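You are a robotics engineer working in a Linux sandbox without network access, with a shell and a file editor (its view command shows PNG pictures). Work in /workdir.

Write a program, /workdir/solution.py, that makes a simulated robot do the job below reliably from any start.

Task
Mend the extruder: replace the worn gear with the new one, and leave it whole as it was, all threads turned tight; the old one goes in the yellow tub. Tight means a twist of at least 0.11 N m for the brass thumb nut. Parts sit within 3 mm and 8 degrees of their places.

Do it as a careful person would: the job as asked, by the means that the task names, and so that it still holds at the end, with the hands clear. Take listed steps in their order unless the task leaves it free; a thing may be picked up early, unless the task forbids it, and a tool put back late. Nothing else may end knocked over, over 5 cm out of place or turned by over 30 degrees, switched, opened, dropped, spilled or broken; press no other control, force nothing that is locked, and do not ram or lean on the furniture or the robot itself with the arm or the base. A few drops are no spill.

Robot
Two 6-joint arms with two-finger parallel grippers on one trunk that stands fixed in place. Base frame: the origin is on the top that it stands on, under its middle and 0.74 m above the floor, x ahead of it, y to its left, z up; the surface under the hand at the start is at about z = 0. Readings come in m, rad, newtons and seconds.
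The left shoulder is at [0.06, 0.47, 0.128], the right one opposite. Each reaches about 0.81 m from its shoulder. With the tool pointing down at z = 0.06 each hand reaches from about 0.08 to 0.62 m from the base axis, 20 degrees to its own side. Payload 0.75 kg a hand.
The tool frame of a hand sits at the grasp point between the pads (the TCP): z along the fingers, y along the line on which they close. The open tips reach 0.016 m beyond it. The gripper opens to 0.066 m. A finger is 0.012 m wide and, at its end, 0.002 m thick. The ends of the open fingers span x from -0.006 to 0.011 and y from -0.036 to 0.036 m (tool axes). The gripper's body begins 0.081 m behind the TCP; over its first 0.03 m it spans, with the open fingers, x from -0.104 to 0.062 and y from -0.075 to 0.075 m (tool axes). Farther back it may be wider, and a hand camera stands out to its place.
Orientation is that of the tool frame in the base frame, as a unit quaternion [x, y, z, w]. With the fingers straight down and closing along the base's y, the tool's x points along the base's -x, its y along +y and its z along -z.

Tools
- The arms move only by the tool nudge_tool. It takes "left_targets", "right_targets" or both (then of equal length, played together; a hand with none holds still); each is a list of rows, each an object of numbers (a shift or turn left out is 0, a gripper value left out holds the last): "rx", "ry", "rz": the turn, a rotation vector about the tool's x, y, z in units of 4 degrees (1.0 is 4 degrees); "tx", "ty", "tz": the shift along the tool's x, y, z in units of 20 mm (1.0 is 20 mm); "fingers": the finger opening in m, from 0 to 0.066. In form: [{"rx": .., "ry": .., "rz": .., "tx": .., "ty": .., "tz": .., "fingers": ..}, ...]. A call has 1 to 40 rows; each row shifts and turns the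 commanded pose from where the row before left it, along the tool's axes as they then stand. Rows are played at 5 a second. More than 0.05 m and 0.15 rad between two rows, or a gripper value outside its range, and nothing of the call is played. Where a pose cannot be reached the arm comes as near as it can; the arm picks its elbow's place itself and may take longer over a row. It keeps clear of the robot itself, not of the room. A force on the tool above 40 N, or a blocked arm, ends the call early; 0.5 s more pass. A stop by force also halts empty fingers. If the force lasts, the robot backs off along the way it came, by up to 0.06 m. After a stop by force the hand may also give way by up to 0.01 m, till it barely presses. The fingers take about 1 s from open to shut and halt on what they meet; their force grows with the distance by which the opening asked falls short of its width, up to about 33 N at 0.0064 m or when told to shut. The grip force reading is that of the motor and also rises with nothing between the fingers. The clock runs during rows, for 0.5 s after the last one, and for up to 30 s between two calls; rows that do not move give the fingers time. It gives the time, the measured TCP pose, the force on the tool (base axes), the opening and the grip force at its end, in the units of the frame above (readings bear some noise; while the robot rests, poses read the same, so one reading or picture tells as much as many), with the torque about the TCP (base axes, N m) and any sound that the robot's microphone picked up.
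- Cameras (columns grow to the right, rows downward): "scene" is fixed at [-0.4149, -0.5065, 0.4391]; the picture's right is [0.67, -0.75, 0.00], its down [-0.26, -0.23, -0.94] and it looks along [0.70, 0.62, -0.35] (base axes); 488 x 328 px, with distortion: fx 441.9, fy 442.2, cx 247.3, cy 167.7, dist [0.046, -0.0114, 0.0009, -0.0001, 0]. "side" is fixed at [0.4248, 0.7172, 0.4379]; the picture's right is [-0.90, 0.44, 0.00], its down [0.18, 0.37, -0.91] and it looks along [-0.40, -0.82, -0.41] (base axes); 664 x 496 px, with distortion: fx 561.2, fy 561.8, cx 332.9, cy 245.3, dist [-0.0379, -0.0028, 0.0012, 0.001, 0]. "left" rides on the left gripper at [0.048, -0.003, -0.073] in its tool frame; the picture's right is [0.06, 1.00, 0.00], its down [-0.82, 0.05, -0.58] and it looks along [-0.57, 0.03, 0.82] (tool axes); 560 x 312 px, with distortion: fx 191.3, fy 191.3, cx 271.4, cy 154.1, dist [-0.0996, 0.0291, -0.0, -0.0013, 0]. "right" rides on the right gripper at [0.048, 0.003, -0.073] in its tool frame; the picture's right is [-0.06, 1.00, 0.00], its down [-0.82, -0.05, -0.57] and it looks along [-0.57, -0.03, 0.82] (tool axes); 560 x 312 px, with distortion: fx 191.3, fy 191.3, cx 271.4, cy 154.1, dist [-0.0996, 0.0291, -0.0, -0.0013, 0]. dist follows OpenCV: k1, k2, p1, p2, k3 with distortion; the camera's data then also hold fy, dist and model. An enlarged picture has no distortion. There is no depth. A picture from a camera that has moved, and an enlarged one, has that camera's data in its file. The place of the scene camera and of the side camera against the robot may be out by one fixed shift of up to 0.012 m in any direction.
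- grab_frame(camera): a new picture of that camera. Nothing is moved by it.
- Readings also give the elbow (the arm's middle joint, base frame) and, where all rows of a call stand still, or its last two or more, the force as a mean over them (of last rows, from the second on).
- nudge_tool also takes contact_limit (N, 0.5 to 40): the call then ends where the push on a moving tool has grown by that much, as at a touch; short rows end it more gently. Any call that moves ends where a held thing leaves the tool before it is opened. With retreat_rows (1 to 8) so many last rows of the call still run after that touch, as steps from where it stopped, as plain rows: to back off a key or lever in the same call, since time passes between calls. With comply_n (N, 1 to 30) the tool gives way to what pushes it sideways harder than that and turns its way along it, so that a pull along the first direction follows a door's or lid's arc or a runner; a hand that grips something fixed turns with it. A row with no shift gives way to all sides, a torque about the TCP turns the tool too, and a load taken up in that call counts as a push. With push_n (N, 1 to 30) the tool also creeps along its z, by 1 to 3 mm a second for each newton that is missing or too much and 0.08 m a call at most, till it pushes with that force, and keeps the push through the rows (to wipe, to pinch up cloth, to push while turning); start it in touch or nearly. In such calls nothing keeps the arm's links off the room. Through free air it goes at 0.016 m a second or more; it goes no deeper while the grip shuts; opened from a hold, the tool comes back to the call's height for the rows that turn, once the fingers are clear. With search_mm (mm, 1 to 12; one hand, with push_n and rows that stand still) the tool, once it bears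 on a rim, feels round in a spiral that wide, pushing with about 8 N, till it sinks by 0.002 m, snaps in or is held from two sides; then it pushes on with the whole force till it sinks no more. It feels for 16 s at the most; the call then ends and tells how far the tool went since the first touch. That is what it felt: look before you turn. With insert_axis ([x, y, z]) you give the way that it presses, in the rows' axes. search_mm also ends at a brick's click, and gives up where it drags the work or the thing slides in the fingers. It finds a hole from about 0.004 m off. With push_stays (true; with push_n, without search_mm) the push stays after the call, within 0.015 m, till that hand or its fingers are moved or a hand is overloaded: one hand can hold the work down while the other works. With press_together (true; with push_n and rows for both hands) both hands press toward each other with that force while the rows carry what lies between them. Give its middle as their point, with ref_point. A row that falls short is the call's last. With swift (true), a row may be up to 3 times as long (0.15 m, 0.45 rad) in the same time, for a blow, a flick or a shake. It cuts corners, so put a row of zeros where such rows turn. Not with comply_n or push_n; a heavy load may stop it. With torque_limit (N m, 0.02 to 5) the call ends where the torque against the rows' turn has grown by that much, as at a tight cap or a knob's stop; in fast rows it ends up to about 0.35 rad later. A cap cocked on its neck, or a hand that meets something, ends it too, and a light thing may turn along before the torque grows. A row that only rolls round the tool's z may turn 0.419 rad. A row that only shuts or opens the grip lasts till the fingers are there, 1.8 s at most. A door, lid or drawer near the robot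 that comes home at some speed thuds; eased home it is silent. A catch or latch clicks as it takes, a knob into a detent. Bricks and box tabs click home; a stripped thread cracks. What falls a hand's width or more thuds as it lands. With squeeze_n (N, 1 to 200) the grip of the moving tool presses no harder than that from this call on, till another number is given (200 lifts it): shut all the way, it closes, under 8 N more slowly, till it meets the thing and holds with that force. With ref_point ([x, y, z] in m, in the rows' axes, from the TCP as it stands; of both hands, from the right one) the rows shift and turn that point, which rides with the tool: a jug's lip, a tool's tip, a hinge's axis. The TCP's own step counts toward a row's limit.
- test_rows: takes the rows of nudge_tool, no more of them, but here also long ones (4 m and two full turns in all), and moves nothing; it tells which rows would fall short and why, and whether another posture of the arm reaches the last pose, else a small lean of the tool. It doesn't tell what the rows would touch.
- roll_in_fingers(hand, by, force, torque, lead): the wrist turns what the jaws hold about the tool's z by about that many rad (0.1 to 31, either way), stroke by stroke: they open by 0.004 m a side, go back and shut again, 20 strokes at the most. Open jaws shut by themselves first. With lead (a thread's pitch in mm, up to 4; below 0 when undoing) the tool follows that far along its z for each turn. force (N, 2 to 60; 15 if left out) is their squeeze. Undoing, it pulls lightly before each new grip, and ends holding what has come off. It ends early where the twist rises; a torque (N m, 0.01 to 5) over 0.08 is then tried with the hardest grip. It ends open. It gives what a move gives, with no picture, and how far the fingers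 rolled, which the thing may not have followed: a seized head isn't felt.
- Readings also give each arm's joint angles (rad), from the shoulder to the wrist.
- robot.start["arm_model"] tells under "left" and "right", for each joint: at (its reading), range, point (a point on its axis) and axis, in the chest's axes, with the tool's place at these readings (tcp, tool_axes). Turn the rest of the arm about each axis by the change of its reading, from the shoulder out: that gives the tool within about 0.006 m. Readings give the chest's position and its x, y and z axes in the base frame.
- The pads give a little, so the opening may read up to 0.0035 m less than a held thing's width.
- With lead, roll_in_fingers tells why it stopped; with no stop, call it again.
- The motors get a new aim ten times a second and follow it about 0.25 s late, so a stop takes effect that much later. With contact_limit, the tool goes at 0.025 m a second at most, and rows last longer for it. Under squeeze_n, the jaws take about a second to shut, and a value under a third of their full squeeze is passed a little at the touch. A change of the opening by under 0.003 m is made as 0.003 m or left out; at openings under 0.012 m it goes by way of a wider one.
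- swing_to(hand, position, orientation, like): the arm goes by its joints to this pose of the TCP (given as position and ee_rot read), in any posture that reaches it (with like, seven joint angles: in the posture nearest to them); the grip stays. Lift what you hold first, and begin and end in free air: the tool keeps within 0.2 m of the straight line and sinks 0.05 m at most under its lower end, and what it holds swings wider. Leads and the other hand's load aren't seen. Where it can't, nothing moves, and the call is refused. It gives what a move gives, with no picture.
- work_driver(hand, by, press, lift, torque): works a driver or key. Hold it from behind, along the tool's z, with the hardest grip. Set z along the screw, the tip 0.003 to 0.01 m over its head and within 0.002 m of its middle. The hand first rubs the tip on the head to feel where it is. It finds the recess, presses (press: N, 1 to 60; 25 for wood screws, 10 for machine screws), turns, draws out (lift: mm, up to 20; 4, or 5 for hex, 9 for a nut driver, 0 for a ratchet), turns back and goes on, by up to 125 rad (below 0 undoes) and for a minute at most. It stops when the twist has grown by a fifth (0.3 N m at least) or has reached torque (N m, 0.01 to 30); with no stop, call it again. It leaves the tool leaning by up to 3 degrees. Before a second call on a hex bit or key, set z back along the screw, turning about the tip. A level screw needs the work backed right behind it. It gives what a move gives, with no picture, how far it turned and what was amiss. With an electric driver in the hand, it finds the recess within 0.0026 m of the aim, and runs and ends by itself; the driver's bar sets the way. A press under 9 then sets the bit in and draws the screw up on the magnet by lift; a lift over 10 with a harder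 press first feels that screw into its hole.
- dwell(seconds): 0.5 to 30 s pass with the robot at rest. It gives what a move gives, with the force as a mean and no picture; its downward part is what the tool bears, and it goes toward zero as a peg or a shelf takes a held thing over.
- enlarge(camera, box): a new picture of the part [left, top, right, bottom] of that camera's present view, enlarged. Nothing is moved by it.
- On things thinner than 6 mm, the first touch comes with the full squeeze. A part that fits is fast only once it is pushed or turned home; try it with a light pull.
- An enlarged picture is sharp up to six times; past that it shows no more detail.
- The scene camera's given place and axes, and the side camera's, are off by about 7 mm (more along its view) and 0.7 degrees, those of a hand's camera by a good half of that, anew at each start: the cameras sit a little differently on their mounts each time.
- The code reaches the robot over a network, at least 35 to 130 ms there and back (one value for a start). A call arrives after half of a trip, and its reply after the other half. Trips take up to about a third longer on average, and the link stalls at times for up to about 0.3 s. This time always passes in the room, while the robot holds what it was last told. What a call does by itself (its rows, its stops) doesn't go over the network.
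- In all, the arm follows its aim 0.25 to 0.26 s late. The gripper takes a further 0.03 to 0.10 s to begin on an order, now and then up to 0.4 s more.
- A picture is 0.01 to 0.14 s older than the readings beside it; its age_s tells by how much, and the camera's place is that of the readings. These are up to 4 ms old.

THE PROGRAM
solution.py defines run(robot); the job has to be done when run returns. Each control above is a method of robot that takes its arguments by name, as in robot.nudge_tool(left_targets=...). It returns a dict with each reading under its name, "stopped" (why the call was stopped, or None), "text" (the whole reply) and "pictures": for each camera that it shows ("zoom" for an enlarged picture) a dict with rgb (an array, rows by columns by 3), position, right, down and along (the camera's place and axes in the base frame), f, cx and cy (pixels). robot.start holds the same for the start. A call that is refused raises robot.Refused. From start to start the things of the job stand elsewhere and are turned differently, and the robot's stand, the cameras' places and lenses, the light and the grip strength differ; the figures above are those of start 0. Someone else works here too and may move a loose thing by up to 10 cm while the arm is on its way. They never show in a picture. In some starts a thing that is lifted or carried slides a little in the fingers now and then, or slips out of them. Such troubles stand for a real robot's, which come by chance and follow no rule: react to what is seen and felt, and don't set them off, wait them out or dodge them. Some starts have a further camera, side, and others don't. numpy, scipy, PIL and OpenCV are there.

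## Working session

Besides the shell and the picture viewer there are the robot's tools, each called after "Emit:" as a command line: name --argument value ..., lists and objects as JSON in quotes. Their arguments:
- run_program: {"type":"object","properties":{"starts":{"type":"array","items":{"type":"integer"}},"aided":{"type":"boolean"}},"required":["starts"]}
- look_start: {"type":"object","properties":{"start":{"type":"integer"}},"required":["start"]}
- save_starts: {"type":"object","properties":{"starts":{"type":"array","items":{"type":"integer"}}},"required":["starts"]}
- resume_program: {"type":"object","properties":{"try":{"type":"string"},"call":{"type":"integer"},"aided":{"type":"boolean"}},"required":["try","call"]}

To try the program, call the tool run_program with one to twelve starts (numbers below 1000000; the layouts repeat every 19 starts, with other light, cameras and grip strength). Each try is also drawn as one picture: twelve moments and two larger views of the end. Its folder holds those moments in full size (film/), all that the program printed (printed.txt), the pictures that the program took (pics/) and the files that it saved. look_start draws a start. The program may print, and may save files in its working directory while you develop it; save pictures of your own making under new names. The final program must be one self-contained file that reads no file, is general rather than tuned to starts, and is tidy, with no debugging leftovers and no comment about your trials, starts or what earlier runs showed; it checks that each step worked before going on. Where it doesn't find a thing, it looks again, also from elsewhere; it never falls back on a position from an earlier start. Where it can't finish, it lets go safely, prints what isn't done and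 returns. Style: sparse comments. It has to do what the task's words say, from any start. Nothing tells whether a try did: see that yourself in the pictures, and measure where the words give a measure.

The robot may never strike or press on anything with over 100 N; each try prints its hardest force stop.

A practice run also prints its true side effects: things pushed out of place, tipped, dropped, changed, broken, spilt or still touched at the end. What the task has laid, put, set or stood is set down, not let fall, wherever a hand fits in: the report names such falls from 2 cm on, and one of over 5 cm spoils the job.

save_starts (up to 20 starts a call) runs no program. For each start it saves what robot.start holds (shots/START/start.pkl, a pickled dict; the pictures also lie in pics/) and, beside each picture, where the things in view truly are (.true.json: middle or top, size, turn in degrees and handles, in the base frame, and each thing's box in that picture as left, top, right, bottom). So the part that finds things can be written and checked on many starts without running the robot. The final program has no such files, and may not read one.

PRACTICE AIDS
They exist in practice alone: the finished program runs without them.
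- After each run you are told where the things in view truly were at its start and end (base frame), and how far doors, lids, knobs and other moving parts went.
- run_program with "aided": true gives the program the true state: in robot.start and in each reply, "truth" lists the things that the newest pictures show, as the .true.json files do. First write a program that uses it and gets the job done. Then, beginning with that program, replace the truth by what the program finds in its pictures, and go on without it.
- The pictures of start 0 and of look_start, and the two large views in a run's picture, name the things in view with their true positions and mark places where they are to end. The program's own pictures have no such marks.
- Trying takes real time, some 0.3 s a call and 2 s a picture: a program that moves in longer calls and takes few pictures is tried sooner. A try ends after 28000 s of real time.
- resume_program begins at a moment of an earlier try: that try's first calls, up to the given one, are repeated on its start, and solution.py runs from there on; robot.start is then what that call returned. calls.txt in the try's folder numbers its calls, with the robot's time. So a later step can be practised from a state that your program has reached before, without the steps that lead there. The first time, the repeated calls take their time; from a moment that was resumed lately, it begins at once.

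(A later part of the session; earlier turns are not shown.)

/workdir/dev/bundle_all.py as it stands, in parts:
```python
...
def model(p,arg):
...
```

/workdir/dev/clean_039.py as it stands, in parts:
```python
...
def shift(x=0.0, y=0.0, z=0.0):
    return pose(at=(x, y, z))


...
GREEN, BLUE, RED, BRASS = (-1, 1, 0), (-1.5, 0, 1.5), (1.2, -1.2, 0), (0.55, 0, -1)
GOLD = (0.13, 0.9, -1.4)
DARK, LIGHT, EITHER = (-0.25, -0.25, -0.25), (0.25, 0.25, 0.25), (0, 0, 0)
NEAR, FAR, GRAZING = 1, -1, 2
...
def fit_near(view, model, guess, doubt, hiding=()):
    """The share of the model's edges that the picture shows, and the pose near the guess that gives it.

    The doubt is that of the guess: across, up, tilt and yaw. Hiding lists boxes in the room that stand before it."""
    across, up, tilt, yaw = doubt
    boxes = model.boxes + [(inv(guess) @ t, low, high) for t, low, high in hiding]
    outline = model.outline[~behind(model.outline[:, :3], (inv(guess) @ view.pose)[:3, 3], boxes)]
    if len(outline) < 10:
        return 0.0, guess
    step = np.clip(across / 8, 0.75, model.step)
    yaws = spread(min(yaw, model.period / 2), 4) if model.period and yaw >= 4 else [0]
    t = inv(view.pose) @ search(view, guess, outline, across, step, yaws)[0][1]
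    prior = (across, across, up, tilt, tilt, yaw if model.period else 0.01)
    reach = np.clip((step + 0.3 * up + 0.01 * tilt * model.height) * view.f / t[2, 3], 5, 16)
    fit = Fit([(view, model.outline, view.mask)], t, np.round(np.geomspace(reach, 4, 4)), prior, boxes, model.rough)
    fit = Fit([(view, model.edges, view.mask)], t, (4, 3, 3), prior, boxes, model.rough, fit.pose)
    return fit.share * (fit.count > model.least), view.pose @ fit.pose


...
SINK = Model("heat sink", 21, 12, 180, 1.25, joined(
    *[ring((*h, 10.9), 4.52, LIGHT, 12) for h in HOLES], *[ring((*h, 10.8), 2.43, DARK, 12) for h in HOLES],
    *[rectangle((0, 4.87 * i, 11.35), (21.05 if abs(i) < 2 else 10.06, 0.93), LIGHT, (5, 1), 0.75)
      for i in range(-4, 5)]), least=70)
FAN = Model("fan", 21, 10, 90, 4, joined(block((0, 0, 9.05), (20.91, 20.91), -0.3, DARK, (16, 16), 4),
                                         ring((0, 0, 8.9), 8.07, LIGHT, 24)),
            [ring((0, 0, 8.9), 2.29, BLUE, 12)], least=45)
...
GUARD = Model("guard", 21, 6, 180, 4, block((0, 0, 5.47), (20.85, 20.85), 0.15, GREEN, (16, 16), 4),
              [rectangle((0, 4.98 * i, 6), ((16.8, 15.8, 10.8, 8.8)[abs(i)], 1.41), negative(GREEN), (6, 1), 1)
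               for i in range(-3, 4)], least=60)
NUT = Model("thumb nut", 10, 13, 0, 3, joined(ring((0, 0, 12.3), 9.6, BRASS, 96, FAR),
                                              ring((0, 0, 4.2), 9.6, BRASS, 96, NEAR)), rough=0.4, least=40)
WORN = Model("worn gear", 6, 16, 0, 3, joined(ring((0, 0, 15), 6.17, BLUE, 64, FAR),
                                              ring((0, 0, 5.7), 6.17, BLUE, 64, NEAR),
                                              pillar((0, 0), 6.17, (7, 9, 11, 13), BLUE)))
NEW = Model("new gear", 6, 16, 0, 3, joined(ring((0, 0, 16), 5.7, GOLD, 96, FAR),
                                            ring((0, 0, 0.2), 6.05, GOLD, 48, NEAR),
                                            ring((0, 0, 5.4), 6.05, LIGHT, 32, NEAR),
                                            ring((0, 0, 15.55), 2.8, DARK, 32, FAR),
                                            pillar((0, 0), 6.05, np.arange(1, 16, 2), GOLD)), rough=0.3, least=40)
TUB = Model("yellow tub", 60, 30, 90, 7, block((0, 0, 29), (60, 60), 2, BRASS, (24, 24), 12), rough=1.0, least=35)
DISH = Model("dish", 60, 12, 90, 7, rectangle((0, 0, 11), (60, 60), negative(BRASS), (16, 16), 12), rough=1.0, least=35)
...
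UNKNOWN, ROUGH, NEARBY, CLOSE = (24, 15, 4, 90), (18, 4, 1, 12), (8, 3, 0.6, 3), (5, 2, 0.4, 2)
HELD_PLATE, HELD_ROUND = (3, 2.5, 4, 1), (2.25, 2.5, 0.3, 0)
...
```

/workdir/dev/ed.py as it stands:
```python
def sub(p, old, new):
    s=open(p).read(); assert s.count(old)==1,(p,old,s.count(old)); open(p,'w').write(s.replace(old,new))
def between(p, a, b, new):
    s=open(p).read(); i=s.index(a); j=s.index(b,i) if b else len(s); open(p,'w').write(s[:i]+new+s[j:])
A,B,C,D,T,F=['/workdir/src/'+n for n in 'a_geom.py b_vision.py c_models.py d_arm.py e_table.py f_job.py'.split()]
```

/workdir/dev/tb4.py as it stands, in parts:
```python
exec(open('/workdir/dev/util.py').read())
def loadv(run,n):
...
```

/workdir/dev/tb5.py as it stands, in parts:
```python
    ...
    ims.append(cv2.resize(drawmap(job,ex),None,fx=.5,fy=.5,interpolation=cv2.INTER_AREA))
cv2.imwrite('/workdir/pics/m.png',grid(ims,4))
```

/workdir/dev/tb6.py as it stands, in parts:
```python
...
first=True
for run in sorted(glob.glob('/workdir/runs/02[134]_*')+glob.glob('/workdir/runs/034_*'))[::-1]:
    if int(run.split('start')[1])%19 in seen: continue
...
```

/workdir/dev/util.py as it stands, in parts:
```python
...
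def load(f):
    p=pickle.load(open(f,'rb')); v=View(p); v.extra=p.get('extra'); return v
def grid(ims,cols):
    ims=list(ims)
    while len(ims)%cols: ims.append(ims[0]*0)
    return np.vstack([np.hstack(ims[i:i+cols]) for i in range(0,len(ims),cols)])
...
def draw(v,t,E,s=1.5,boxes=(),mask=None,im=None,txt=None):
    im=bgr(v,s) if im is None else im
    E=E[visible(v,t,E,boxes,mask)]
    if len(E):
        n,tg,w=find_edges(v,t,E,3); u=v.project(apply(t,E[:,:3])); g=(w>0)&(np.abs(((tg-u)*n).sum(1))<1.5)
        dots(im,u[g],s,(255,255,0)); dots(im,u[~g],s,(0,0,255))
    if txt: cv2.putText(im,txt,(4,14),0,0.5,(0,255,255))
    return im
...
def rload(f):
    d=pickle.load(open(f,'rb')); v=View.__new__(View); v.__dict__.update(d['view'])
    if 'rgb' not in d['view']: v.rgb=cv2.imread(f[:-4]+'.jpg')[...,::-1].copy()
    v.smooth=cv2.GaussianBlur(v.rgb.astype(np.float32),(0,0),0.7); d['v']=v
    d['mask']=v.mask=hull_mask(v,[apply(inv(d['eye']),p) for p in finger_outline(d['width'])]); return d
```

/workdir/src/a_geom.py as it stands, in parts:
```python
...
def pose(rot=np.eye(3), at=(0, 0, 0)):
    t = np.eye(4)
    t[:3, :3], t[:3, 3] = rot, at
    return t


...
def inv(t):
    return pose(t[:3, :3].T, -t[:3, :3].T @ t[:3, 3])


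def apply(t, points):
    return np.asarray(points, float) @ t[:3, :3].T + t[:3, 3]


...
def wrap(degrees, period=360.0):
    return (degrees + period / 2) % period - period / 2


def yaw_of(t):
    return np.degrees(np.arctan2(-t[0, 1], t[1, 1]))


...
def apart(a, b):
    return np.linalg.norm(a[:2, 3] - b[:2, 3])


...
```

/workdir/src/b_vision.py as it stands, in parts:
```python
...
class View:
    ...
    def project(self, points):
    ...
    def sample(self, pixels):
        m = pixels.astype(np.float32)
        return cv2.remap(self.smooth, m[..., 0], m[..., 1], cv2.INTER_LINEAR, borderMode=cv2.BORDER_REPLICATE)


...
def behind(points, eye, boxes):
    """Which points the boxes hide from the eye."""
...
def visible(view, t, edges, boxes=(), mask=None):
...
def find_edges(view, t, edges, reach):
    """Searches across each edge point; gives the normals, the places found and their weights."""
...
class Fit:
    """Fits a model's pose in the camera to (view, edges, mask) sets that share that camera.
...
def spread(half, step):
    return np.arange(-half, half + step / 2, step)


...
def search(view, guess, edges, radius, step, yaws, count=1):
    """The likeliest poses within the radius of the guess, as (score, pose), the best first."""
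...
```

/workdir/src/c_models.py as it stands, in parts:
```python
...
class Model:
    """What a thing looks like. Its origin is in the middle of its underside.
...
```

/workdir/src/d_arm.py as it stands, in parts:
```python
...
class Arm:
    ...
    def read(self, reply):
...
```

```bash
cd /workdir && cat src/*.py > solution.py; for s in 137 134 143 141 145; do echo "== $s"; grep -c "extruder ok" runs/044_start$s/printed.txt; grep "FAIL" runs/044_start$s/printed.txt | cut -c1-150; echo low:; grep "extruder ok sh 0.[67]" runs/044_start$s/printed.txt | awk '{print $3,$7,$9}' | tr '\n' ';'; echo; done; sed -n '/^# Its base/,/^def stand_model/p' src/c_models.py; cat dev/util.py
```

```text
== 137
76
 602 c420  p111 extruder FAIL sh 0.62 n 93 (205.7 -44.0 0.9 y77.6 t0.0) d [-2.35 -0.09  0.89  0.04  0.01 -0.11]
 604 c423   p113 extruder FAIL sh 0.52 n 114 (207.1 -40.1 -1.2 y77.8 t0.7) d [-7.48  4.83 -0.97 -0.65 -0.35 -9.97]
 604 c424   p114 extruder FAIL sh 0.16 n 44 (191.9 -108.7 2.0 y78.2 t0.4) d [ 6.16  2.81  2.2   0.16 -0.39 -9.58]
 611 c429  p117 extruder FAIL sh 0.64 n 99 (205.6 -44.4 0.9 y77.7 t0.0) d [-2.35 -1.79  0.89 -0.02 -0.01 -0.14]
 613 c432   p119 extruder FAIL sh 0.55 n 135 (205.9 -38.9 -0.1 y-102.0 t0.8) d [ 7.54  0.76 -0.19 -0.26  0.76 30.18]
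 613 c433   p120 extruder FAIL sh 0.14 n 42 (191.2 -109.0 2.2 y-101.8 t0.1) d [-14.19   9.02   2.15  -0.06   0.12  10.38]
low:
p014 0.79 235;p034 0.77 204;p057 0.76 197;p076 0.72 71;p086 0.76 79;p095 0.78 83;p100 0.73 82;p125 0.75 112;
== 134
80
  38 c32    p013 extruder FAIL sh 0.27 n 84 (132.5 -65.4 10.6 y48.0 t4.4) d [ 14.1  -17.39  11.25   3.99   2.82  92.93]
 388 c256  p061 yellow tub FAIL sh 1.00 n 27 (313.0 -288.0 -0.1 y-10.0 t0.0) d [ 2.98 -2.74  0.11 -0.   -0.01 -0.99]
 500 c343  p085 extruder FAIL sh 0.73 n 59 (151.9 -82.0 0.5 y-45.5 t0.1) d [-0.29 -0.03  0.47  0.04 -0.05 -0.02]
 501 c345  p086 extruder FAIL sh 0.58 n 51 (155.1 -84.1 0.4 y-46.0 t0.0) d [ 3.46  0.76  0.38 -0.03  0.02 -0.53]
 504 c348   p088 extruder FAIL 
 504 c349   p089 extruder FAIL sh 0.34 n 13 (193.2 -158.8 -0.3 y38.6 t0.1) d [-0.13  3.63 -0.53  0.02  0.09  4.03]
 764 c570  p143 extruder FAIL sh 0.55 n 73 (153.8 -83.6 0.4 y-45.8 t0.0) d [ 1.81  0.74  0.38  0.03 -0.   -0.1 ]
 767 c573   p145 extruder FAIL sh 0.38 n 35 (152.6 -80.7 -0.9 y44.9 t0.1) d [-8.51  4.26 -0.68  0.08  0.08  0.6 ]
low:
p083 0.78 69;p092 0.78 69;p094 0.75 64;p104 0.75 62;p115 0.76 73;p164 0.77 223;p166 0.76 208;
== 143
72
low:
p014 0.72 214;
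== 141
72
 382 c246  p059 yellow tub FAIL sh 1.00 n 33 (139.7 -285.6 -1.9 y21.9 t0.1) d [ 5.58  4.74 -0.55 -0.02  0.04  1.16]
 407 c266  p066 new gear FAIL sh 0.00 n 0 (127.0 236.6 6.8 y-8.4 t0.0) d [-3.  7.  0. -0.  0. -0.]
low:
p004 0.70 209;p013 0.76 220;p014 0.78 261;p139 0.79 257;
== 145
83
 365 c237  p059 yellow tub FAIL sh 1.00 n 30 (271.2 -286.3 -2.8 y-7.9 t0.1) d [ 3.16  4.37 -0.94 -0.06  0.05 -0.01]
 541 c388  p103 extruder FAIL sh 0.59 n 56 (153.8 -82.2 0.6 y-84.3 t0.1) d [-0.17 -0.02  0.65 -0.01 -0.05  0.02]
 543 c393  p106 extruder FAIL sh 0.62 n 59 (153.5 -82.5 0.5 y-84.2 t0.1) d [-0.31 -0.25  0.46 -0.   -0.07  0.08]
 546 c398  p109 extruder FAIL sh 0.62 n 63 (153.8 -82.4 0.6 y-84.2 t0.0) d [-0.41  0.18  0.55 -0.01 -0.04  0.06]
 568 c428  p122 extruder FAIL sh 0.61 n 63 (153.9 -82.6 0.8 y-84.3 t0.1) d [-0.19  0.21  0.77 -0.01 -0.08  0.05]
 569 c430  p123 extruder FAIL sh 0.61 n 60 (154.0 -83.0 0.3 y-84.2 t0.1) d [ 0.18  0.34  0.29 -0.03 -0.06  0.11]
 571 c433   p125 extruder FAIL 
 571 c434   p126 extruder FAIL sh 0.25 n 49 (189.0 -140.9 -0.2 y173.0 t0.7) d [ -11.8    12.43   -0.52    0.32   -0.76 -102.61]
 571 c435   p127 extruder FAIL sh 0.19 n 43 (103.5 -137.0 -2.0 y0.6 t0.9) d [-16.05   7.61  -2.29  -0.38   0.84  75.01]
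 578 c443  p132 extruder FAIL sh 0.59 n 56 (153.7 -82.3 0.6 y-84.1 t0.0) d [-0.52 -0.36  0.61 -0.   -0.04  0.23]
 579 c445  p133 extruder FAIL sh 0.64 n 65 (154.0 -83.5 0.3 y-84.3 t0.1) d [ 0.69 -0.15  0.28 -0.02 -0.06  0.09]
 581 c448   p135 extruder FAIL sh 0.24 n 46 (158.1 -94.9 2.1 y-76.3 t0.8) d [-17.18 -12.61   1.72  -0.72  -0.29 -51.95]
 581 c449   p136 extruder FAIL sh 0.25 n 53 (113.7 -137.7 2.5 y-0.7 t0.5) d [-9.52 18.83  2.18 -0.2   0.47 63.69]
 581 c450   p137 extruder FAIL sh 0.24 n 42 (115.2 -102.9 1.3 y128.9 t0.3) d [-18.72 -19.73   0.96  -0.09  -0.37  83.27]
 754 c594  p167 thumb nut FAIL sh 0.00 n 0 (250.6 -70.1 -0.7 y40.4 t0.0) d [-8. -8. -0.  0. -0.  0.]
low:
p057 0.76 195;p073 0.73 145;p075 0.74 122;p076 0.79 161;p081 0.71 80;p083 0.73 66;p093 0.78 67;p096 0.78 182;p101 0.65 64;p104 0.71 71;p107 0.72 67;p110 0.68 69;p112 0.67 67;p115 0.66 66;p117 0.69 71;p120 0.66 71;p129 0.71 102;p130 0.75 77;p139 0.72 111;p140 0.69 79;p142 0.68 70;p175 0.74 107;p176 0.74 204;p178 0.76 207;
# Its base, the clamps, the motor, the studs, and the lever on either side.
STAND_SOLIDS = [((-65, -50, 0), (65, 50, 12)), ((-31, -14, 0), (31, 14, 31)), ((-21, -21, 0), (21, 21, 70)),
                *[((x - 3, y - 3, 0), (x + 3, y + 3, STUD_TOP)) for x, y in STUDS],
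                ((10, -42, 50), (24, 0, 68)), ((-24, 0, 50), (-10, 42, 68))]
STAND_OUTLINE = joined(rectangle((0, 0, 9.1), (65.38, 50.32), BLUE, (30, 24), 4, FAR),
                       *[block((x, 0, 28.6), (4.57, 13.87), 10, RED, (4, 12), 1.5) for x in CLAMPS])
STAND_DETAILS = joined(*[ring((x, 0, 31.1), 0.95, DARK, 6) for x in CLAMPS],
                       rectangle((0, 0, 48.8), (21.03, 21.03), negative(BLUE), (12, 12), 5, FAR),
                       wall_line(21.03, 41.3, DARK, 12))
POST_DETAILS = joined(*[ring((*s, 69.3), 5.4, EITHER, 16, FAR) for s in STUDS],
                      *[pillar(s, 5.4, (60, 63, 66, 69), EITHER) for s in STUDS])
STUD_DETAILS = joined(*[pillar(s, 1.74, np.arange(74, 93, 2), EITHER) for s in STUDS])


def stand_model(mounted):
import pickle,glob,os,sys
for _f in sorted(glob.glob('/workdir/src/*.py')):
    if os.path.basename(_f)[0] in os.environ.get('PARTS','abcdefghijklmnopqrstuvw'): exec(compile(open(_f).read(),_f,'exec'))
np.set_printoptions(precision=2,suppress=True,linewidth=200)
def load(f):
    p=pickle.load(open(f,'rb')); v=View(p); v.extra=p.get('extra'); return v
def grid(ims,cols):
    ims=list(ims)
    while len(ims)%cols: ims.append(ims[0]*0)
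    return np.vstack([np.hstack(ims[i:i+cols]) for i in range(0,len(ims),cols)])
def bgr(v,s=1,g=0.75):
    im=cv2.resize(v.rgb[...,::-1],None,fx=s,fy=s,interpolation=cv2.INTER_CUBIC); return (255*(im/255.)**g).astype(np.uint8)
def dots(im,us,s,col,r=18):
    for u in us: cv2.circle(im,tuple(((u+.5)*s*16-8).astype(int)),r,col,-1,cv2.LINE_AA,4)
    return im
def draw(v,t,E,s=1.5,boxes=(),mask=None,im=None,txt=None):
    im=bgr(v,s) if im is None else im
    E=E[visible(v,t,E,boxes,mask)]
    if len(E):
        n,tg,w=find_edges(v,t,E,3); u=v.project(apply(t,E[:,:3])); g=(w>0)&(np.abs(((tg-u)*n).sum(1))<1.5)
        dots(im,u[g],s,(255,255,0)); dots(im,u[~g],s,(0,0,255))
    if txt: cv2.putText(im,txt,(4,14),0,0.5,(0,255,255))
    return im
def ortho(v,T,z,half,res=0.1,c=(0,0),st=None):
    n=int(round(2*half/res)); x=-half+np.arange(n)*res; X,Y=np.meshgrid(x+c[0],-x+c[1]); m=v.project(apply(T,np.stack([X,Y,X*0+z],-1))).astype(np.float32)
    im=cv2.remap(v.rgb[...,::-1],m[...,0],m[...,1],cv2.INTER_CUBIC); im=(255*(im/255.)**0.65).astype(np.uint8)
    st=st or (5 if half>12 else 2)
    for g in range(-100,101,st):
        for ax in (0,1):
            i=int(round((g-c[0]+half)/res)) if ax==0 else int(round((half-g+c[1])/res))
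            if 0<=i<len(x):
                sl=(slice(None,None,4),i) if ax==0 else (i,slice(None,None,4)); im[sl]=(255,255,0)
                cv2.putText(im,str(g),(i+1,10) if ax==0 else (0,i-2),0,0.35,(0,255,255))
    return im
def bundle(groups,Ts,model,par,free,boxes=(),rngs=(8,6,4,3,3),prior=None,T0=None,quiet=False,pprior=0.3):
    """groups[i]: list of (view,arg,mask) sharing pose Ts[i]; model(par,arg)->edges"""
    par=dict(par); nv=len(groups); nf=len(free); T0=list(Ts) if T0 is None else T0; Ts=list(Ts)
    for rng in rngs:
        M=[]
        for i,g in enumerate(groups):
            for v,arg,mask in g:
                E=model(par,arg); ok=visible(v,Ts[i],E,boxes(arg) if callable(boxes) else boxes,mask)
                if ok.any(): M.append((i,v,arg,ok,*find_edges(v,Ts[i],E[ok],rng)))
        for it in range(4):
            H=np.eye(6*nv+nf)*1e-6; b=np.zeros(6*nv+nf); sc=max(rng/1.5*0.75**it,0.6); st=[]; cache={}
            for i,v,arg,ok,n,tg,w in M:
                key=repr(arg)
                if key not in cache: cache[key]=[model(par,arg)]+[model({**par,k:par[k]+1e-3},arg) for k in free]
                Es=cache[key]; u,Jm=pixel_jacobian(v,Ts[i],Es[0][ok,:3],n); r=((tg-u)*n).sum(1)
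                Jm=np.c_[tuple([Jm]+[((v.project(apply(Ts[i],e[ok,:3]))-u)*n).sum(1)/1e-3 for e in Es[1:]])]
                ww=w/(1+(r/sc)**2)**2; ix=np.r_[6*i+np.arange(6),6*nv+np.arange(nf)].astype(int)
                H[np.ix_(ix,ix)]+=Jm.T@(Jm*ww[:,None]); b[ix]+=Jm.T@(ww*r)
                good=(w>0)&(np.abs(r)<1.5); st.append((good.mean(),np.sqrt(np.mean(r[good]**2)) if good.any() else 9))
            if prior is not None:
                K=1/np.r_[prior[:3],np.radians(prior[3:])]**2
                for i in range(nv):
                    ix=6*i+np.arange(6); H[ix,ix]+=K; b[ix]-=K*to_vec(inv(T0[i])@Ts[i])
            ix=6*nv+np.arange(nf); H[ix,ix]+=pprior
            d=np.linalg.solve(H,b); Ts=[T@from_vec(d[6*i:6*i+6]) for i,T in enumerate(Ts)]
            for j,k in enumerate(free): par[k]+=d[6*nv+j]
    if not quiet:
        sd=np.sqrt(np.diag(np.linalg.inv(H))[6*nv:])*0.4
        print(', '.join('%s=%.2f(%.2f)'%(k,par[k],s) for k,s in zip(free,sd))); st=np.array(st); print('share mean %.2f min %.2f rms %.2f'%(st[:,0].mean(),st[:,0].min(),st[:,1].mean()))
    return Ts,par
def rload(f):
    d=pickle.load(open(f,'rb')); v=View.__new__(View); v.__dict__.update(d['view'])
    if 'rgb' not in d['view']: v.rgb=cv2.imread(f[:-4]+'.jpg')[...,::-1].copy()
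    v.smooth=cv2.GaussianBlur(v.rgb.astype(np.float32),(0,0),0.7); d['v']=v
    d['mask']=v.mask=hull_mask(v,[apply(inv(d['eye']),p) for p in finger_outline(d['width'])]); return d
```

```bash
cd /workdir && cat > dev/sv.py <<'E'
exec(open('/workdir/dev/util.py').read())
ims=[]
for a in sys.argv[1:]:
    run,n=a.split(':'); run=glob.glob('/workdir/runs/'+run)[0]
    m=pickle.load(open('%s/m%s_extr.pkl'%(run,n),'rb')); d=rload('%s/p%s.pkl'%(run,n)); v=d['v']
    boxes=m['boxes']+[(inv(m['guess'])@t,lo,hi) for t,lo,hi in m['hiding']]
    t=inv(v.pose)@m['got']; im=draw(v,t,m['edges'].astype(float),3,boxes,v.mask)
    c=v.project(apply(t,(0,0,50)))*3; x0=int(np.clip(c[0]-220,0,im.shape[1]-440)); y0=int(np.clip(c[1]-300,0,im.shape[0]-480))
    im=im[y0:y0+480,x0:x0+440].copy(); cv2.putText(im,a,(4,14),0,.5,(0,255,255)); ims.append(im)
cv2.imwrite('/workdir/pics/m.png',grid(ims,3))
E
python3 dev/sv.py 044_start137:111 044_start137:117 044_start145:103 044_start145:122 044_start134:085 044_start134:143
```

```text
(no output)
```

View /workdir/pics/m.png

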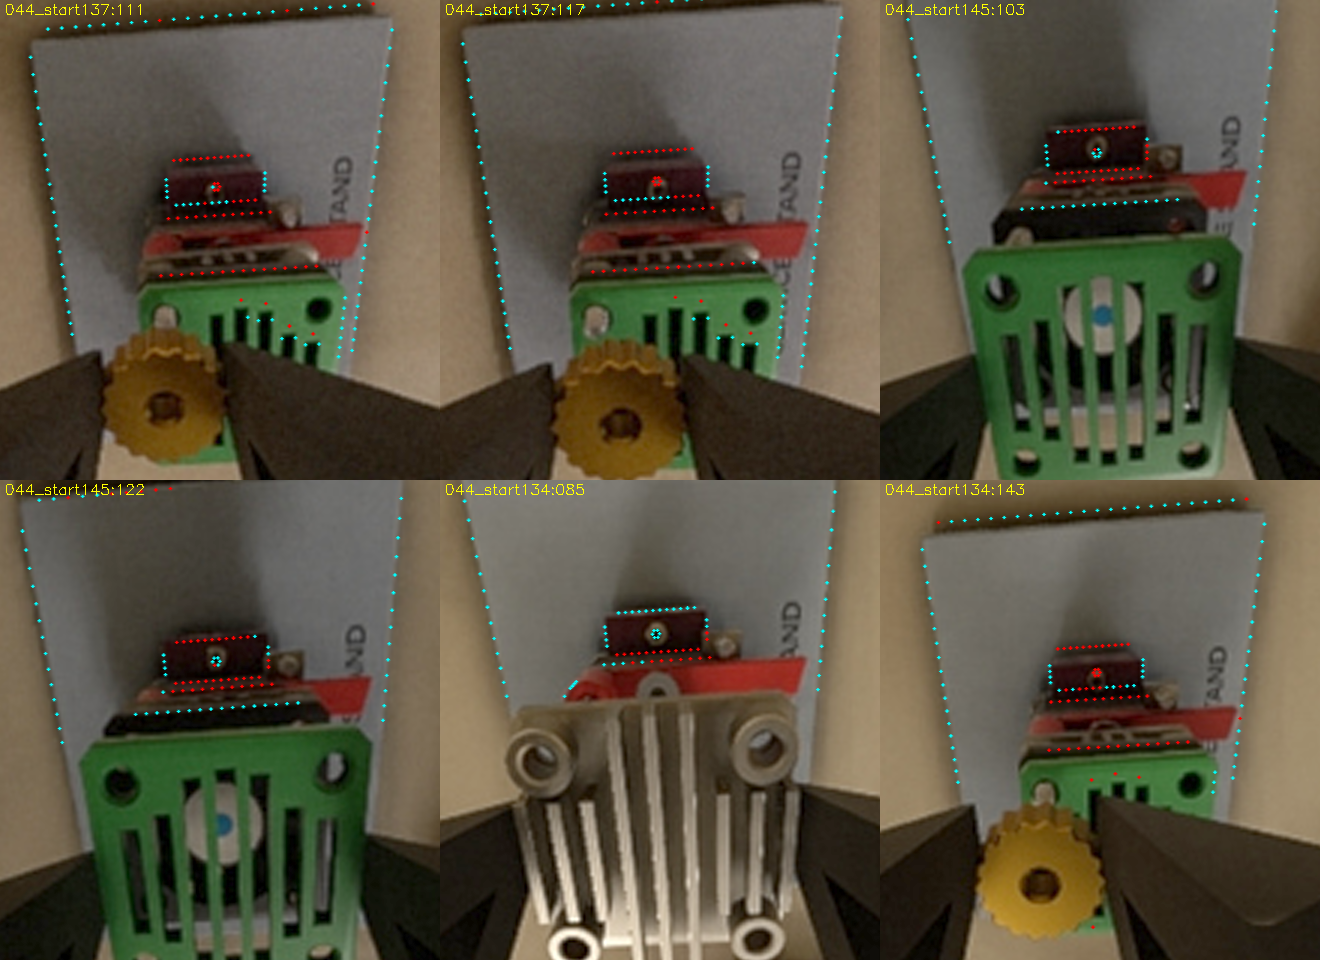

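```bash
cd /workdir && nproc && ls runs/*/m*_extr.pkl | cut -d/ -f2 | cut -c1-3 | uniq -c | tr '\n' ' '; sed -n '/^class Model/,/^[A-Z]/p' src/c_models.py | head -30; python3 - <<'E'
exec(open('/workdir/dev/util.py').read())
# table and base colours over the logged starts
seen=set()
for f in sorted(glob.glob('/workdir/runs/0[234]*/m*_extr.pkl'))[::-1]:
    run=os.path.dirname(f); s=run.split('start')[1]
    if s in seen: continue
    m=pickle.load(open(f,'rb'))
    if not m['ok']: continue
    d=rload(run+'/p'+os.path.basename(f)[1:4]+'.pkl'); v=d['v']; t=inv(v.pose)@m['got']
    E=m['edges'][:108].astype(float); E=E[visible(v,t,E,m['boxes'],v.mask)]
    if len(E)<30: continue
    seen.add(s)
    a=np.median(v.sample(v.project(apply(t,E[:,:3]-4*E[:,6:9]))[None])[0],0); b=np.median(v.sample(v.project(apply(t,E[:,:3]+12*E[:,6:9]))[None])[0],0)
    print(s,'base %.2f %d table %.2f %d'%(a[2]/a[0],a[0],b[2]/b[0],b[0]),end=' | ')
E
```

```text
2
    153 018     445 019     723 021     139 022     767 023     877 024     385 025     325 027     347 028     357 029     156 031     294 034     409 044 class Model:
    """What a thing looks like. Its origin is in the middle of its underside.

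    The outline serves for searching, in steps of at most `step`; it repeats every `period` degrees (0: round)."""

    def __init__(self, name, half, height, period, step, outline, details=(), boxes=(), rough=0.0, least=25):
        self.name, self.half, self.height, self.period, self.step = name, half, height, period, step
        self.outline, self.edges = outline, joined(outline, *details)
        self.boxes, self.rough, self.least = list(boxes), rough, least

    def corners(self, margin=0.0):
        side = self.half + margin
        return grid_of((-side, side), (-side, side), (0, self.height))

    def box(self, t, margin=0.0):
        return t, self.corners(margin)[0] - margin * UP, self.corners(margin)[-1] + margin * UP


SINK = Model("heat sink", 21, 12, 180, 1.25, joined(
145 base 0.89 88 table 0.61 107 | 143 base 0.98 117 table 0.64 144 | 141 base 0.95 84 table 0.60 105 | 137 base 0.94 95 table 0.60 116 | 134 base 0.90 100 table 0.56 124 | 99 base 1.08 76 table 0.68 94 | 98 base 0.97 96 table 0.62 127 | 97 base 1.15 76 table 0.70 86 | 102 base 0.98 69 table 0.57 84 | 101 base 1.04 74 table 0.64 90 | 100 base 0.92 69 table 0.51 70 | 96 base 1.01 86 table 0.61 111 | 87 base 1.19 77 table 0.74 98 | 9 base 0.89 61 table 0.52 62 | 8 base 0.99 80 table 0.61 93 | 5 base 0.89 89 table 0.59 98 | 17 base 0.97 78 table 0.57 83 | 16 base 0.99 79 table 0.62 100 | 15 base 0.91 81 table 0.56 101 | 14 base 0.96 96 table 0.56 99 | 11 base 0.99 74 table 0.58 76 | 4 base 0.96 74 table 0.59 93 | 13 base 0.94 84 table 0.56 94 | 12 base 1.01 101 table 0.62 113 | 10 base 1.03 80 table 0.64 99 | 7 base 0.95 74 table 0.51 77 | 6 base 0.95 82 table 0.55 88 | 3 base 1.07 77 table 0.65 95 | 2 base 1.06 94 table 0.67 103 | 1 base 1.02 87 table 0.65 113 | 0 base 1.05 78 table 0.64 96 | 74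 base 1.05 81 table 0.64 103 | 73 base 0.93 103 table 0.60 132 | 72 base 1.04 96 table 0.65 115 | 71 base 1.00 112 table 0.61 125 | 70 base 1.06 91 table 0.67 117 | 69 base 1.11 74 table 0.69 90 | 68 base 0.91 78 table 0.56 98 | 67 base 0.96 101 table 0.61 124 | 65 base 1.05 86 table 0.66 102 | 63 base 1.07 82 table 0.67 104 | 60 base 1.02 75 table 0.60 94 | 55 base 1.13 85 table 0.70 110 | 66 base 1.01 81 table 0.62 95 | 64 base 0.96 79 table 0.61 99 | 62 base 0.93 87 table 0.58 108 | 61 base 1.13 79 table 0.71 101 | 59 base 1.03 106 table 0.65 132 | 58 base 1.01 86 table 0.63 112 | 57 base 1.22 76 table 0.76 103 | 56 base 1.03 89 table 0.65 108 | 52 base 0.96 85 table 0.59 100 | 41 base 1.10 88 table 0.68 114 | 54 base 1.06 87 table 0.71 120 | 53 base 0.93 96 table 0.59 121 | 51 base 0.97 92 table 0.63 124 | 50 base 1.00 73 table 0.61 87 | 49 base 1.13 74 table 0.71 93 | 48 base 0.94 93 table 0.63 121 | 47 base 1.04 95 table 0.66 120 | 46 base 1.17 66 table 0.71 85 | 45 base 0.91 89 table 0.59 113 | 44 base 0.97 66 table 0.61 88 | 
```

```bash
cd /workdir && cat > dev/st1.py <<'E'
import os; os.environ['OMP_NUM_THREADS']=os.environ['OPENBLAS_NUM_THREADS']='1'
exec(open('/workdir/dev/util.py').read())
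cv2.setNumThreads(1)
from multiprocessing import Pool
VAR=[(-1.5,0,1.5),(-1.35,0,1.7),(-1.2,0,1.8)]
def fit2(view, model, guess, doubt, hiding=()):
    across, up, tilt, yaw = doubt
    boxes = model.boxes + [(inv(guess) @ t, low, high) for t, low, high in hiding]
    outline = model.outline[~behind(model.outline[:, :3], (inv(guess) @ view.pose)[:3, 3], boxes)]
    if len(outline) < 10: return [(0,0,guess)]*2
    step = np.clip(across / 8, 0.75, model.step)
    yaws = spread(min(yaw, model.period / 2), 4) if model.period and yaw >= 4 else [0]
    t = inv(view.pose) @ search(view, guess, outline, across, step, yaws)[0][1]
    prior = (across, across, up, tilt, tilt, yaw if model.period else 0.01)
    reach = np.clip((step + 0.3 * up + 0.01 * tilt * model.height) * view.f / t[2, 3], 5, 16)
    fit = Fit([(view, model.outline, view.mask)], t, np.round(np.geomspace(reach, 4, 4)), prior, boxes, model.rough)
    fits=[Fit([(view, model.edges, view.mask)], t, (4, 3, 3), prior, boxes, model.rough, s) for s in (fit.pose,inv(view.pose)@guess)]
    return [(f.share,f.count,view.pose@f.pose) for f in fits]
def one(f):
    m=pickle.load(open(f,'rb')); d=rload(os.path.dirname(f)+'/p'+os.path.basename(f)[1:4]+'.pkl'); out=[]
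    for w in VAR:
        E=m['edges'].astype(float); E[:108,9:12]=w
        M=Model('x',66,111,180,7,E[:m['outline']],[E[m['outline']:]],m['boxes'],least=60)
        out.append(fit2(d['v'],M,m['guess'],m['doubt'],m['hiding']))
    return f,bool(m['hiding']),m['doubt'],m['guess'],out
if __name__=='__main__':
    fs=[]
    for i,f in enumerate(sorted(glob.glob('/workdir/runs/02[3-9]*/m*_extr.pkl')+glob.glob('/workdir/runs/0[34]*/m*_extr.pkl'))):
        m=pickle.load(open(f,'rb'))
        if m['hiding'] or not m['ok'] or i%5==0: fs.append(f)
    print(len(fs),flush=True)
    with Pool(2) as p: res=p.map(one,fs,20)
    pickle.dump(res,open('/workdir/dev/st1.pkl','wb'))
E
time timeout 570 python3 dev/st1.py
```

```text
1380
real	2m6.812s
user	3m48.317s
sys	0m3.697s
```

```bash
cd /workdir && cat > dev/st2.py <<'E'
exec(open('/workdir/dev/util.py').read())
res=pickle.load(open('/workdir/dev/st1.pkl','rb'))
for held in (True,False):
    R=[r for r in res if r[1]==held and max(o[0] for v in r[4] for o in v)>0.55]
    print('held',held,len(R))
    for k in range(3):
        for name,pick in (('single',lambda v:v[0]),('multi',lambda v:max(v,key=lambda o:o[0]))):
            P=[pick(r[4][k]) for r in R]; sh=np.array([p[0] for p in P]); n=np.array([p[1] for p in P])
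            d=np.array([apply(inv(r[4][0][0][2])@p[2],(0,0,95))-(0,0,95) if abs(wrap(yaw_of(r[4][0][0][2])-yaw_of(p[2])))<20 else (0,0,0) for r,p in zip(R,P)])
            good=np.array([r[4][0][0][0]>0.65 for r in R]); a=np.linalg.norm(d[good],axis=1)
            print(k,name,'share %.3f'%sh.mean(),'rejected',((sh<=.65)|(n<=60)).sum(),'(n<=60: %d)'%(n<=60).sum(),'<.7:',(sh<.7).sum(),'<.8:',(sh<.8).sum(),'moved med %.2f p95 %.2f >1mm: %d'%(np.median(a),np.percentile(a,95),(a>1).sum()))
print()
for r in res:
    o=r[4]
    if r[1] and (o[0][0][0]<=.65 or o[0][0][1]<=60) and max(x[0] for v in o for x in v)>0.55:
        print(r[0][14:-9],r[2][0],' | '.join(' '.join('%.2f/%d/%.1f'%(x[0],x[1],apart(x[2],r[3])) for x in v) for v in o))
E
python3 dev/st2.py
```

```text
held True 526
0 single share 0.863 rejected 19 (n<=60: 7) <.7: 30 <.8: 98 moved med 0.00 p95 0.00 >1mm: 0
0 multi share 0.870 rejected 14 (n<=60: 5) <.7: 18 <.8: 79 moved med 0.00 p95 0.16 >1mm: 12
1 single share 0.873 rejected 15 (n<=60: 7) <.7: 19 <.8: 76 moved med 0.31 p95 0.97 >1mm: 23
1 multi share 0.878 rejected 9 (n<=60: 3) <.7: 12 <.8: 65 moved med 0.31 p95 1.26 >1mm: 35
2 single share 0.874 rejected 11 (n<=60: 5) <.7: 20 <.8: 74 moved med 0.39 p95 1.12 >1mm: 36
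2 multi share 0.878 rejected 7 (n<=60: 3) <.7: 12 <.8: 67 moved med 0.39 p95 1.33 >1mm: 46
held False 703
0 single share 0.865 rejected 78 (n<=60: 0) <.7: 82 <.8: 93 moved med 0.00 p95 0.00 >1mm: 0
0 multi share 0.867 rejected 76 (n<=60: 0) <.7: 80 <.8: 91 moved med 0.00 p95 0.03 >1mm: 0
1 single share 0.871 rejected 72 (n<=60: 0) <.7: 81 <.8: 90 moved med 0.11 p95 0.47 >1mm: 1
1 multi share 0.872 rejected 69 (n<=60: 0) <.7: 80 <.8: 89 moved med 0.11 p95 0.47 >1mm: 1
2 single share 0.870 rejected 71 (n<=60: 0) <.7: 81 <.8: 91 moved med 0.15 p95 0.57 >1mm: 2
2 multi share 0.872 rejected 68 (n<=60: 0) <.7: 80 <.8: 90 moved med 0.15 p95 0.57 >1mm: 2

023_start58/m137 18 0.63/93/2.7 0.87/99/0.4 | 0.87/99/0.4 0.87/99/0.4 | 0.87/99/0.5 0.87/99/0.4
024_start60/m141 5 0.58/84/0.9 0.58/84/0.8 | 0.83/97/3.2 0.52/76/1.0 | 0.83/97/3.2 0.61/90/0.8
031_start96/m079 18 0.53/62/4.7 0.77/101/0.7 | 0.53/62/4.7 0.77/102/0.8 | 0.53/62/4.7 0.76/101/0.8
031_start96/m116 5 0.63/60/1.3 0.81/78/0.8 | 0.63/60/1.3 0.80/77/0.7 | 0.61/58/1.3 0.80/77/0.7
044_start134/m085 5 0.75/60/0.2 0.75/60/0.2 | 0.73/59/0.2 0.75/61/0.2 | 0.75/61/0.2 0.75/61/0.2
044_start134/m150 5 0.65/84/2.8 0.85/110/0.2 | 0.88/113/0.3 0.88/113/0.3 | 0.88/113/0.3 0.88/113/0.3
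044_start137/m119 18 0.56/136/7.6 0.22/28/3.3 | 0.55/135/7.9 0.23/26/3.6 | 0.55/136/7.8 0.28/51/2.1
044_start145/m101 18 0.61/60/1.1 0.72/71/0.7 | 0.59/58/1.2 0.72/70/0.7 | 0.59/58/1.3 0.72/70/0.7
044_start145/m103 5 0.60/57/0.2 0.60/57/0.2 | 0.59/56/0.4 0.59/56/0.4 | 0.58/55/0.4 0.58/55/0.4
044_start145/m104 18 0.60/61/0.4 0.60/61/0.4 | 0.61/62/0.4 0.61/62/0.4 | 0.61/62/0.4 0.61/62/0.4
044_start145/m106 5 0.62/59/0.4 0.62/59/0.4 | 0.60/57/0.6 0.60/57/0.6 | 0.61/58/0.7 0.61/58/0.6
044_start145/m109 5 0.61/62/0.5 0.62/63/0.5 | 0.61/62/0.5 0.62/63/0.5 | 0.60/61/0.6 0.61/62/0.6
044_start145/m112 5 0.64/65/0.6 0.65/65/0.6 | 0.62/61/0.6 0.64/63/0.6 | 0.63/61/0.6 0.63/62/0.6
044_start145/m115 18 0.60/60/0.5 0.60/60/0.5 | 0.65/64/0.6 0.65/64/0.6 | 0.66/65/0.6 0.67/66/0.6
044_start145/m117 5 0.64/66/0.3 0.64/66/0.3 | 0.68/70/0.2 0.66/68/0.2 | 0.65/67/0.1 0.66/68/0.2
044_start145/m120 18 0.61/65/0.3 0.60/64/0.3 | 0.73/78/0.6 0.73/77/0.6 | 0.73/78/0.6 0.73/78/0.6
044_start145/m122 5 0.60/62/0.4 0.60/62/0.4 | 0.70/71/0.2 0.71/72/0.2 | 0.72/74/0.2 0.70/71/0.2
044_start145/m132 5 0.60/57/0.6 0.61/58/0.6 | 0.59/56/0.8 0.57/54/0.8 | 0.57/54/0.8 0.57/54/0.8
044_start145/m133 18 0.62/64/0.7 0.60/62/0.7 | 0.69/70/0.9 0.69/70/0.9 | 0.68/69/0.9 0.68/69/0.9
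```

```bash
cd /workdir && cat > dev/st3.py <<'E'
exec(open('/workdir/dev/util.py').read())
res=pickle.load(open('/workdir/dev/st1.pkl','rb'))
VAR=[(-1.5,0,1.5),(-1.35,0,1.7),(-1.2,0,1.8)]
rows=[]
for f,held,doubt,guess,o in res:
    best=max((x for v in o for x in v),key=lambda x:x[0])
    if best[0]<0.8 or not held: continue
    m=pickle.load(open(f,'rb')); d=rload(os.path.dirname(f)+'/p'+os.path.basename(f)[1:4]+'.pkl'); v=d['v']
    E=m['edges'].astype(float); boxes=m['boxes']+[(inv(guess)@t,lo,hi) for t,lo,hi in m['hiding']]
    far=np.zeros(len(E),bool); far[:108]=np.abs(E[:108,6])>.5
    t=inv(v.pose)@best[2]
    F=Fit([(v,E[~far],v.mask)],t,(3,3),(5,5,.6,.15,.15,2),boxes); t=F.pose
    if F.share<.8: continue
    r=[]
    for sel in (far,~far&(np.arange(len(E))<108)):
      for w in VAR:
        e=E[sel].copy(); e[:,9:12]=w; e=e[visible(v,t,e,boxes,v.mask)]
        if len(e)<10: r.append(np.nan); continue
        n,tg,wt=find_edges(v,t,e,3); u=v.project(apply(t,e[:,:3])); s=((v.project(apply(t,e[:,:3]+e[:,6:9]))-u)*n).sum(1)
        r.append(np.median((((tg-u)*n).sum(1)/s)[wt>0]) if (wt>0).sum()>5 else np.nan)
    rows.append((f.split('/')[3],r))
A=np.array([r for _,r in rows]); print(len(A),np.isfinite(A).sum(0))
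print('median',np.nanmedian(A,0),'\nstd',np.nanstd(A,0),'\nMAD',1.48*np.nanmedian(np.abs(A-np.nanmedian(A,0)),0),'\np5',np.nanpercentile(A,5,0),'\np95',np.nanpercentile(A,95,0))
E
python3 dev/st3.py
```

```text
433 [229 229 229 433 433 433]
median [ 0.08 -0.03 -0.04  0.08 -0.03 -0.05] 
std [0.26 0.18 0.18 0.11 0.09 0.1 ] 
MAD [0.18 0.17 0.18 0.09 0.07 0.09] 
p5 [-0.46 -0.31 -0.3  -0.02 -0.18 -0.23] 
p95 [0.4  0.32 0.28 0.28 0.14 0.09]
```

```bash
cd /workdir && python3 - <<'E'
exec(open('/workdir/dev/ed.py').read())
sub(B,'GOLD = (0.13, 0.9, -1.4)\n','GOLD, SLATE = (0.13, 0.9, -1.4), (-1.35, 0, 1.7)\n')
sub(C,'(65.38, 50.32), BLUE,','(65.38, 50.32), SLATE,')
sub(B,'''    fit = Fit([(view, model.edges, view.mask)], t, (4, 3, 3), prior, boxes, model.rough, fit.pose)
''','''    # A shadow's edge can mislead the outline, so the guess itself is refined too.
    fit = max((Fit([(view, model.edges, view.mask)], t, (4, 3, 3), prior, boxes, model.rough, start)
               for start in (fit.pose, inv(view.pose) @ guess)), key=lambda fit: fit.count)
''')
E
cat > dev/st4.py <<'E'
import os; os.environ['OMP_NUM_THREADS']=os.environ['OPENBLAS_NUM_THREADS']='1'
exec(open('/workdir/dev/util.py').read())
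cv2.setNumThreads(1)
from multiprocessing import Pool
OLD={}; exec(open('/workdir/dev/clean_039.py').read(),OLD)
MS={m.name:m for m in (NUT,SINK,FAN,GUARD,WORN,NEW,TUB,DISH)}
def one(f):
    m=pickle.load(open(f,'rb')); run=os.path.dirname(f); n=int(os.path.basename(f)[1:4]); v=rload(run+'/p%03d.pkl'%n)['v']
    if m['name']=='extruder':
        E=m['edges'].astype(float); E2=E.copy(); E2[:108,9:12]=SLATE
        Ms=[Model('x',66,111,180,7,e[:m['outline']],[e[m['outline']:]],m['boxes'],least=60) for e in (E,E2)]
    else: Ms=[MS[m['name']]]*2
    hs=spread(7.5,2.5) if m['doubt'] in (HELD_PLATE,HELD_ROUND) else (0,)
    out=[]
    for fn,M in zip((OLD['fit_near'],fit_near),Ms):
        fits=[fn(v,M,shift(z=z)@m['guess'],m['doubt'],m['hiding']) for z in hs]
        out.append(fits[np.argmax([s-0.012*abs(z) for (s,_),z in zip(fits,hs)])])
    rank=None
    if m['name']=='extruder' and m['doubt']==UNKNOWN and m['ok'] and n<8 and not glob.glob(run+'/m%03d_*'%(n-1)):
        w=rload(run+'/p%03d.pkl'%(n-1))['v']; rank=[]
        for M in Ms:
            found=search(w,shift(220,0),M.outline,210,7,np.arange(0,180,10),6)
            rank.append(([i for i,(s,t) in enumerate(found) if apart(t,m['got'])<30]+[9])[0]); rank.append(found[0][0]-found[1][0])
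    return f,m['name'],len(hs)>1,bool(m['hiding']),m['guess'],out,rank
if __name__=='__main__':
    fs=[]
    for i,f in enumerate(sorted(glob.glob('/workdir/runs/02[4-9]*/m*_*.pkl')+glob.glob('/workdir/runs/0[34]*/m*_*.pkl'))):
        if 'mark' in f: continue
        m=pickle.load(open(f,'rb'))
        if m['name']!='extruder' or m['hiding'] or m['doubt']==UNKNOWN or i%4==0: fs.append(f)
    print(len(fs),flush=True)
    with Pool(2) as p: res=p.map(one,fs,20)
    pickle.dump(res,open('/workdir/dev/st4.pkl','wb'))
E
time timeout 575 python3 dev/st4.py
```

```text
6123
real	9m35.013s
user	0m0.658s
sys	0m0.192s
```

```bash
cd /workdir && pkill -f st4.py; sed -i "s/if m\['name'\]!='extruder' or m\['hiding'\] or m\['doubt'\]==UNKNOWN or i%4==0: fs.append(f)/if m['doubt']==UNKNOWN or not m['ok'] or (m['name']=='extruder' and m['hiding']) or i%3==0: fs.append(f)/" dev/st4.py && time python3 dev/st4.py
```

```text
3919
real	7m46.594s
user	14m45.895s
sys	0m35.526s
```

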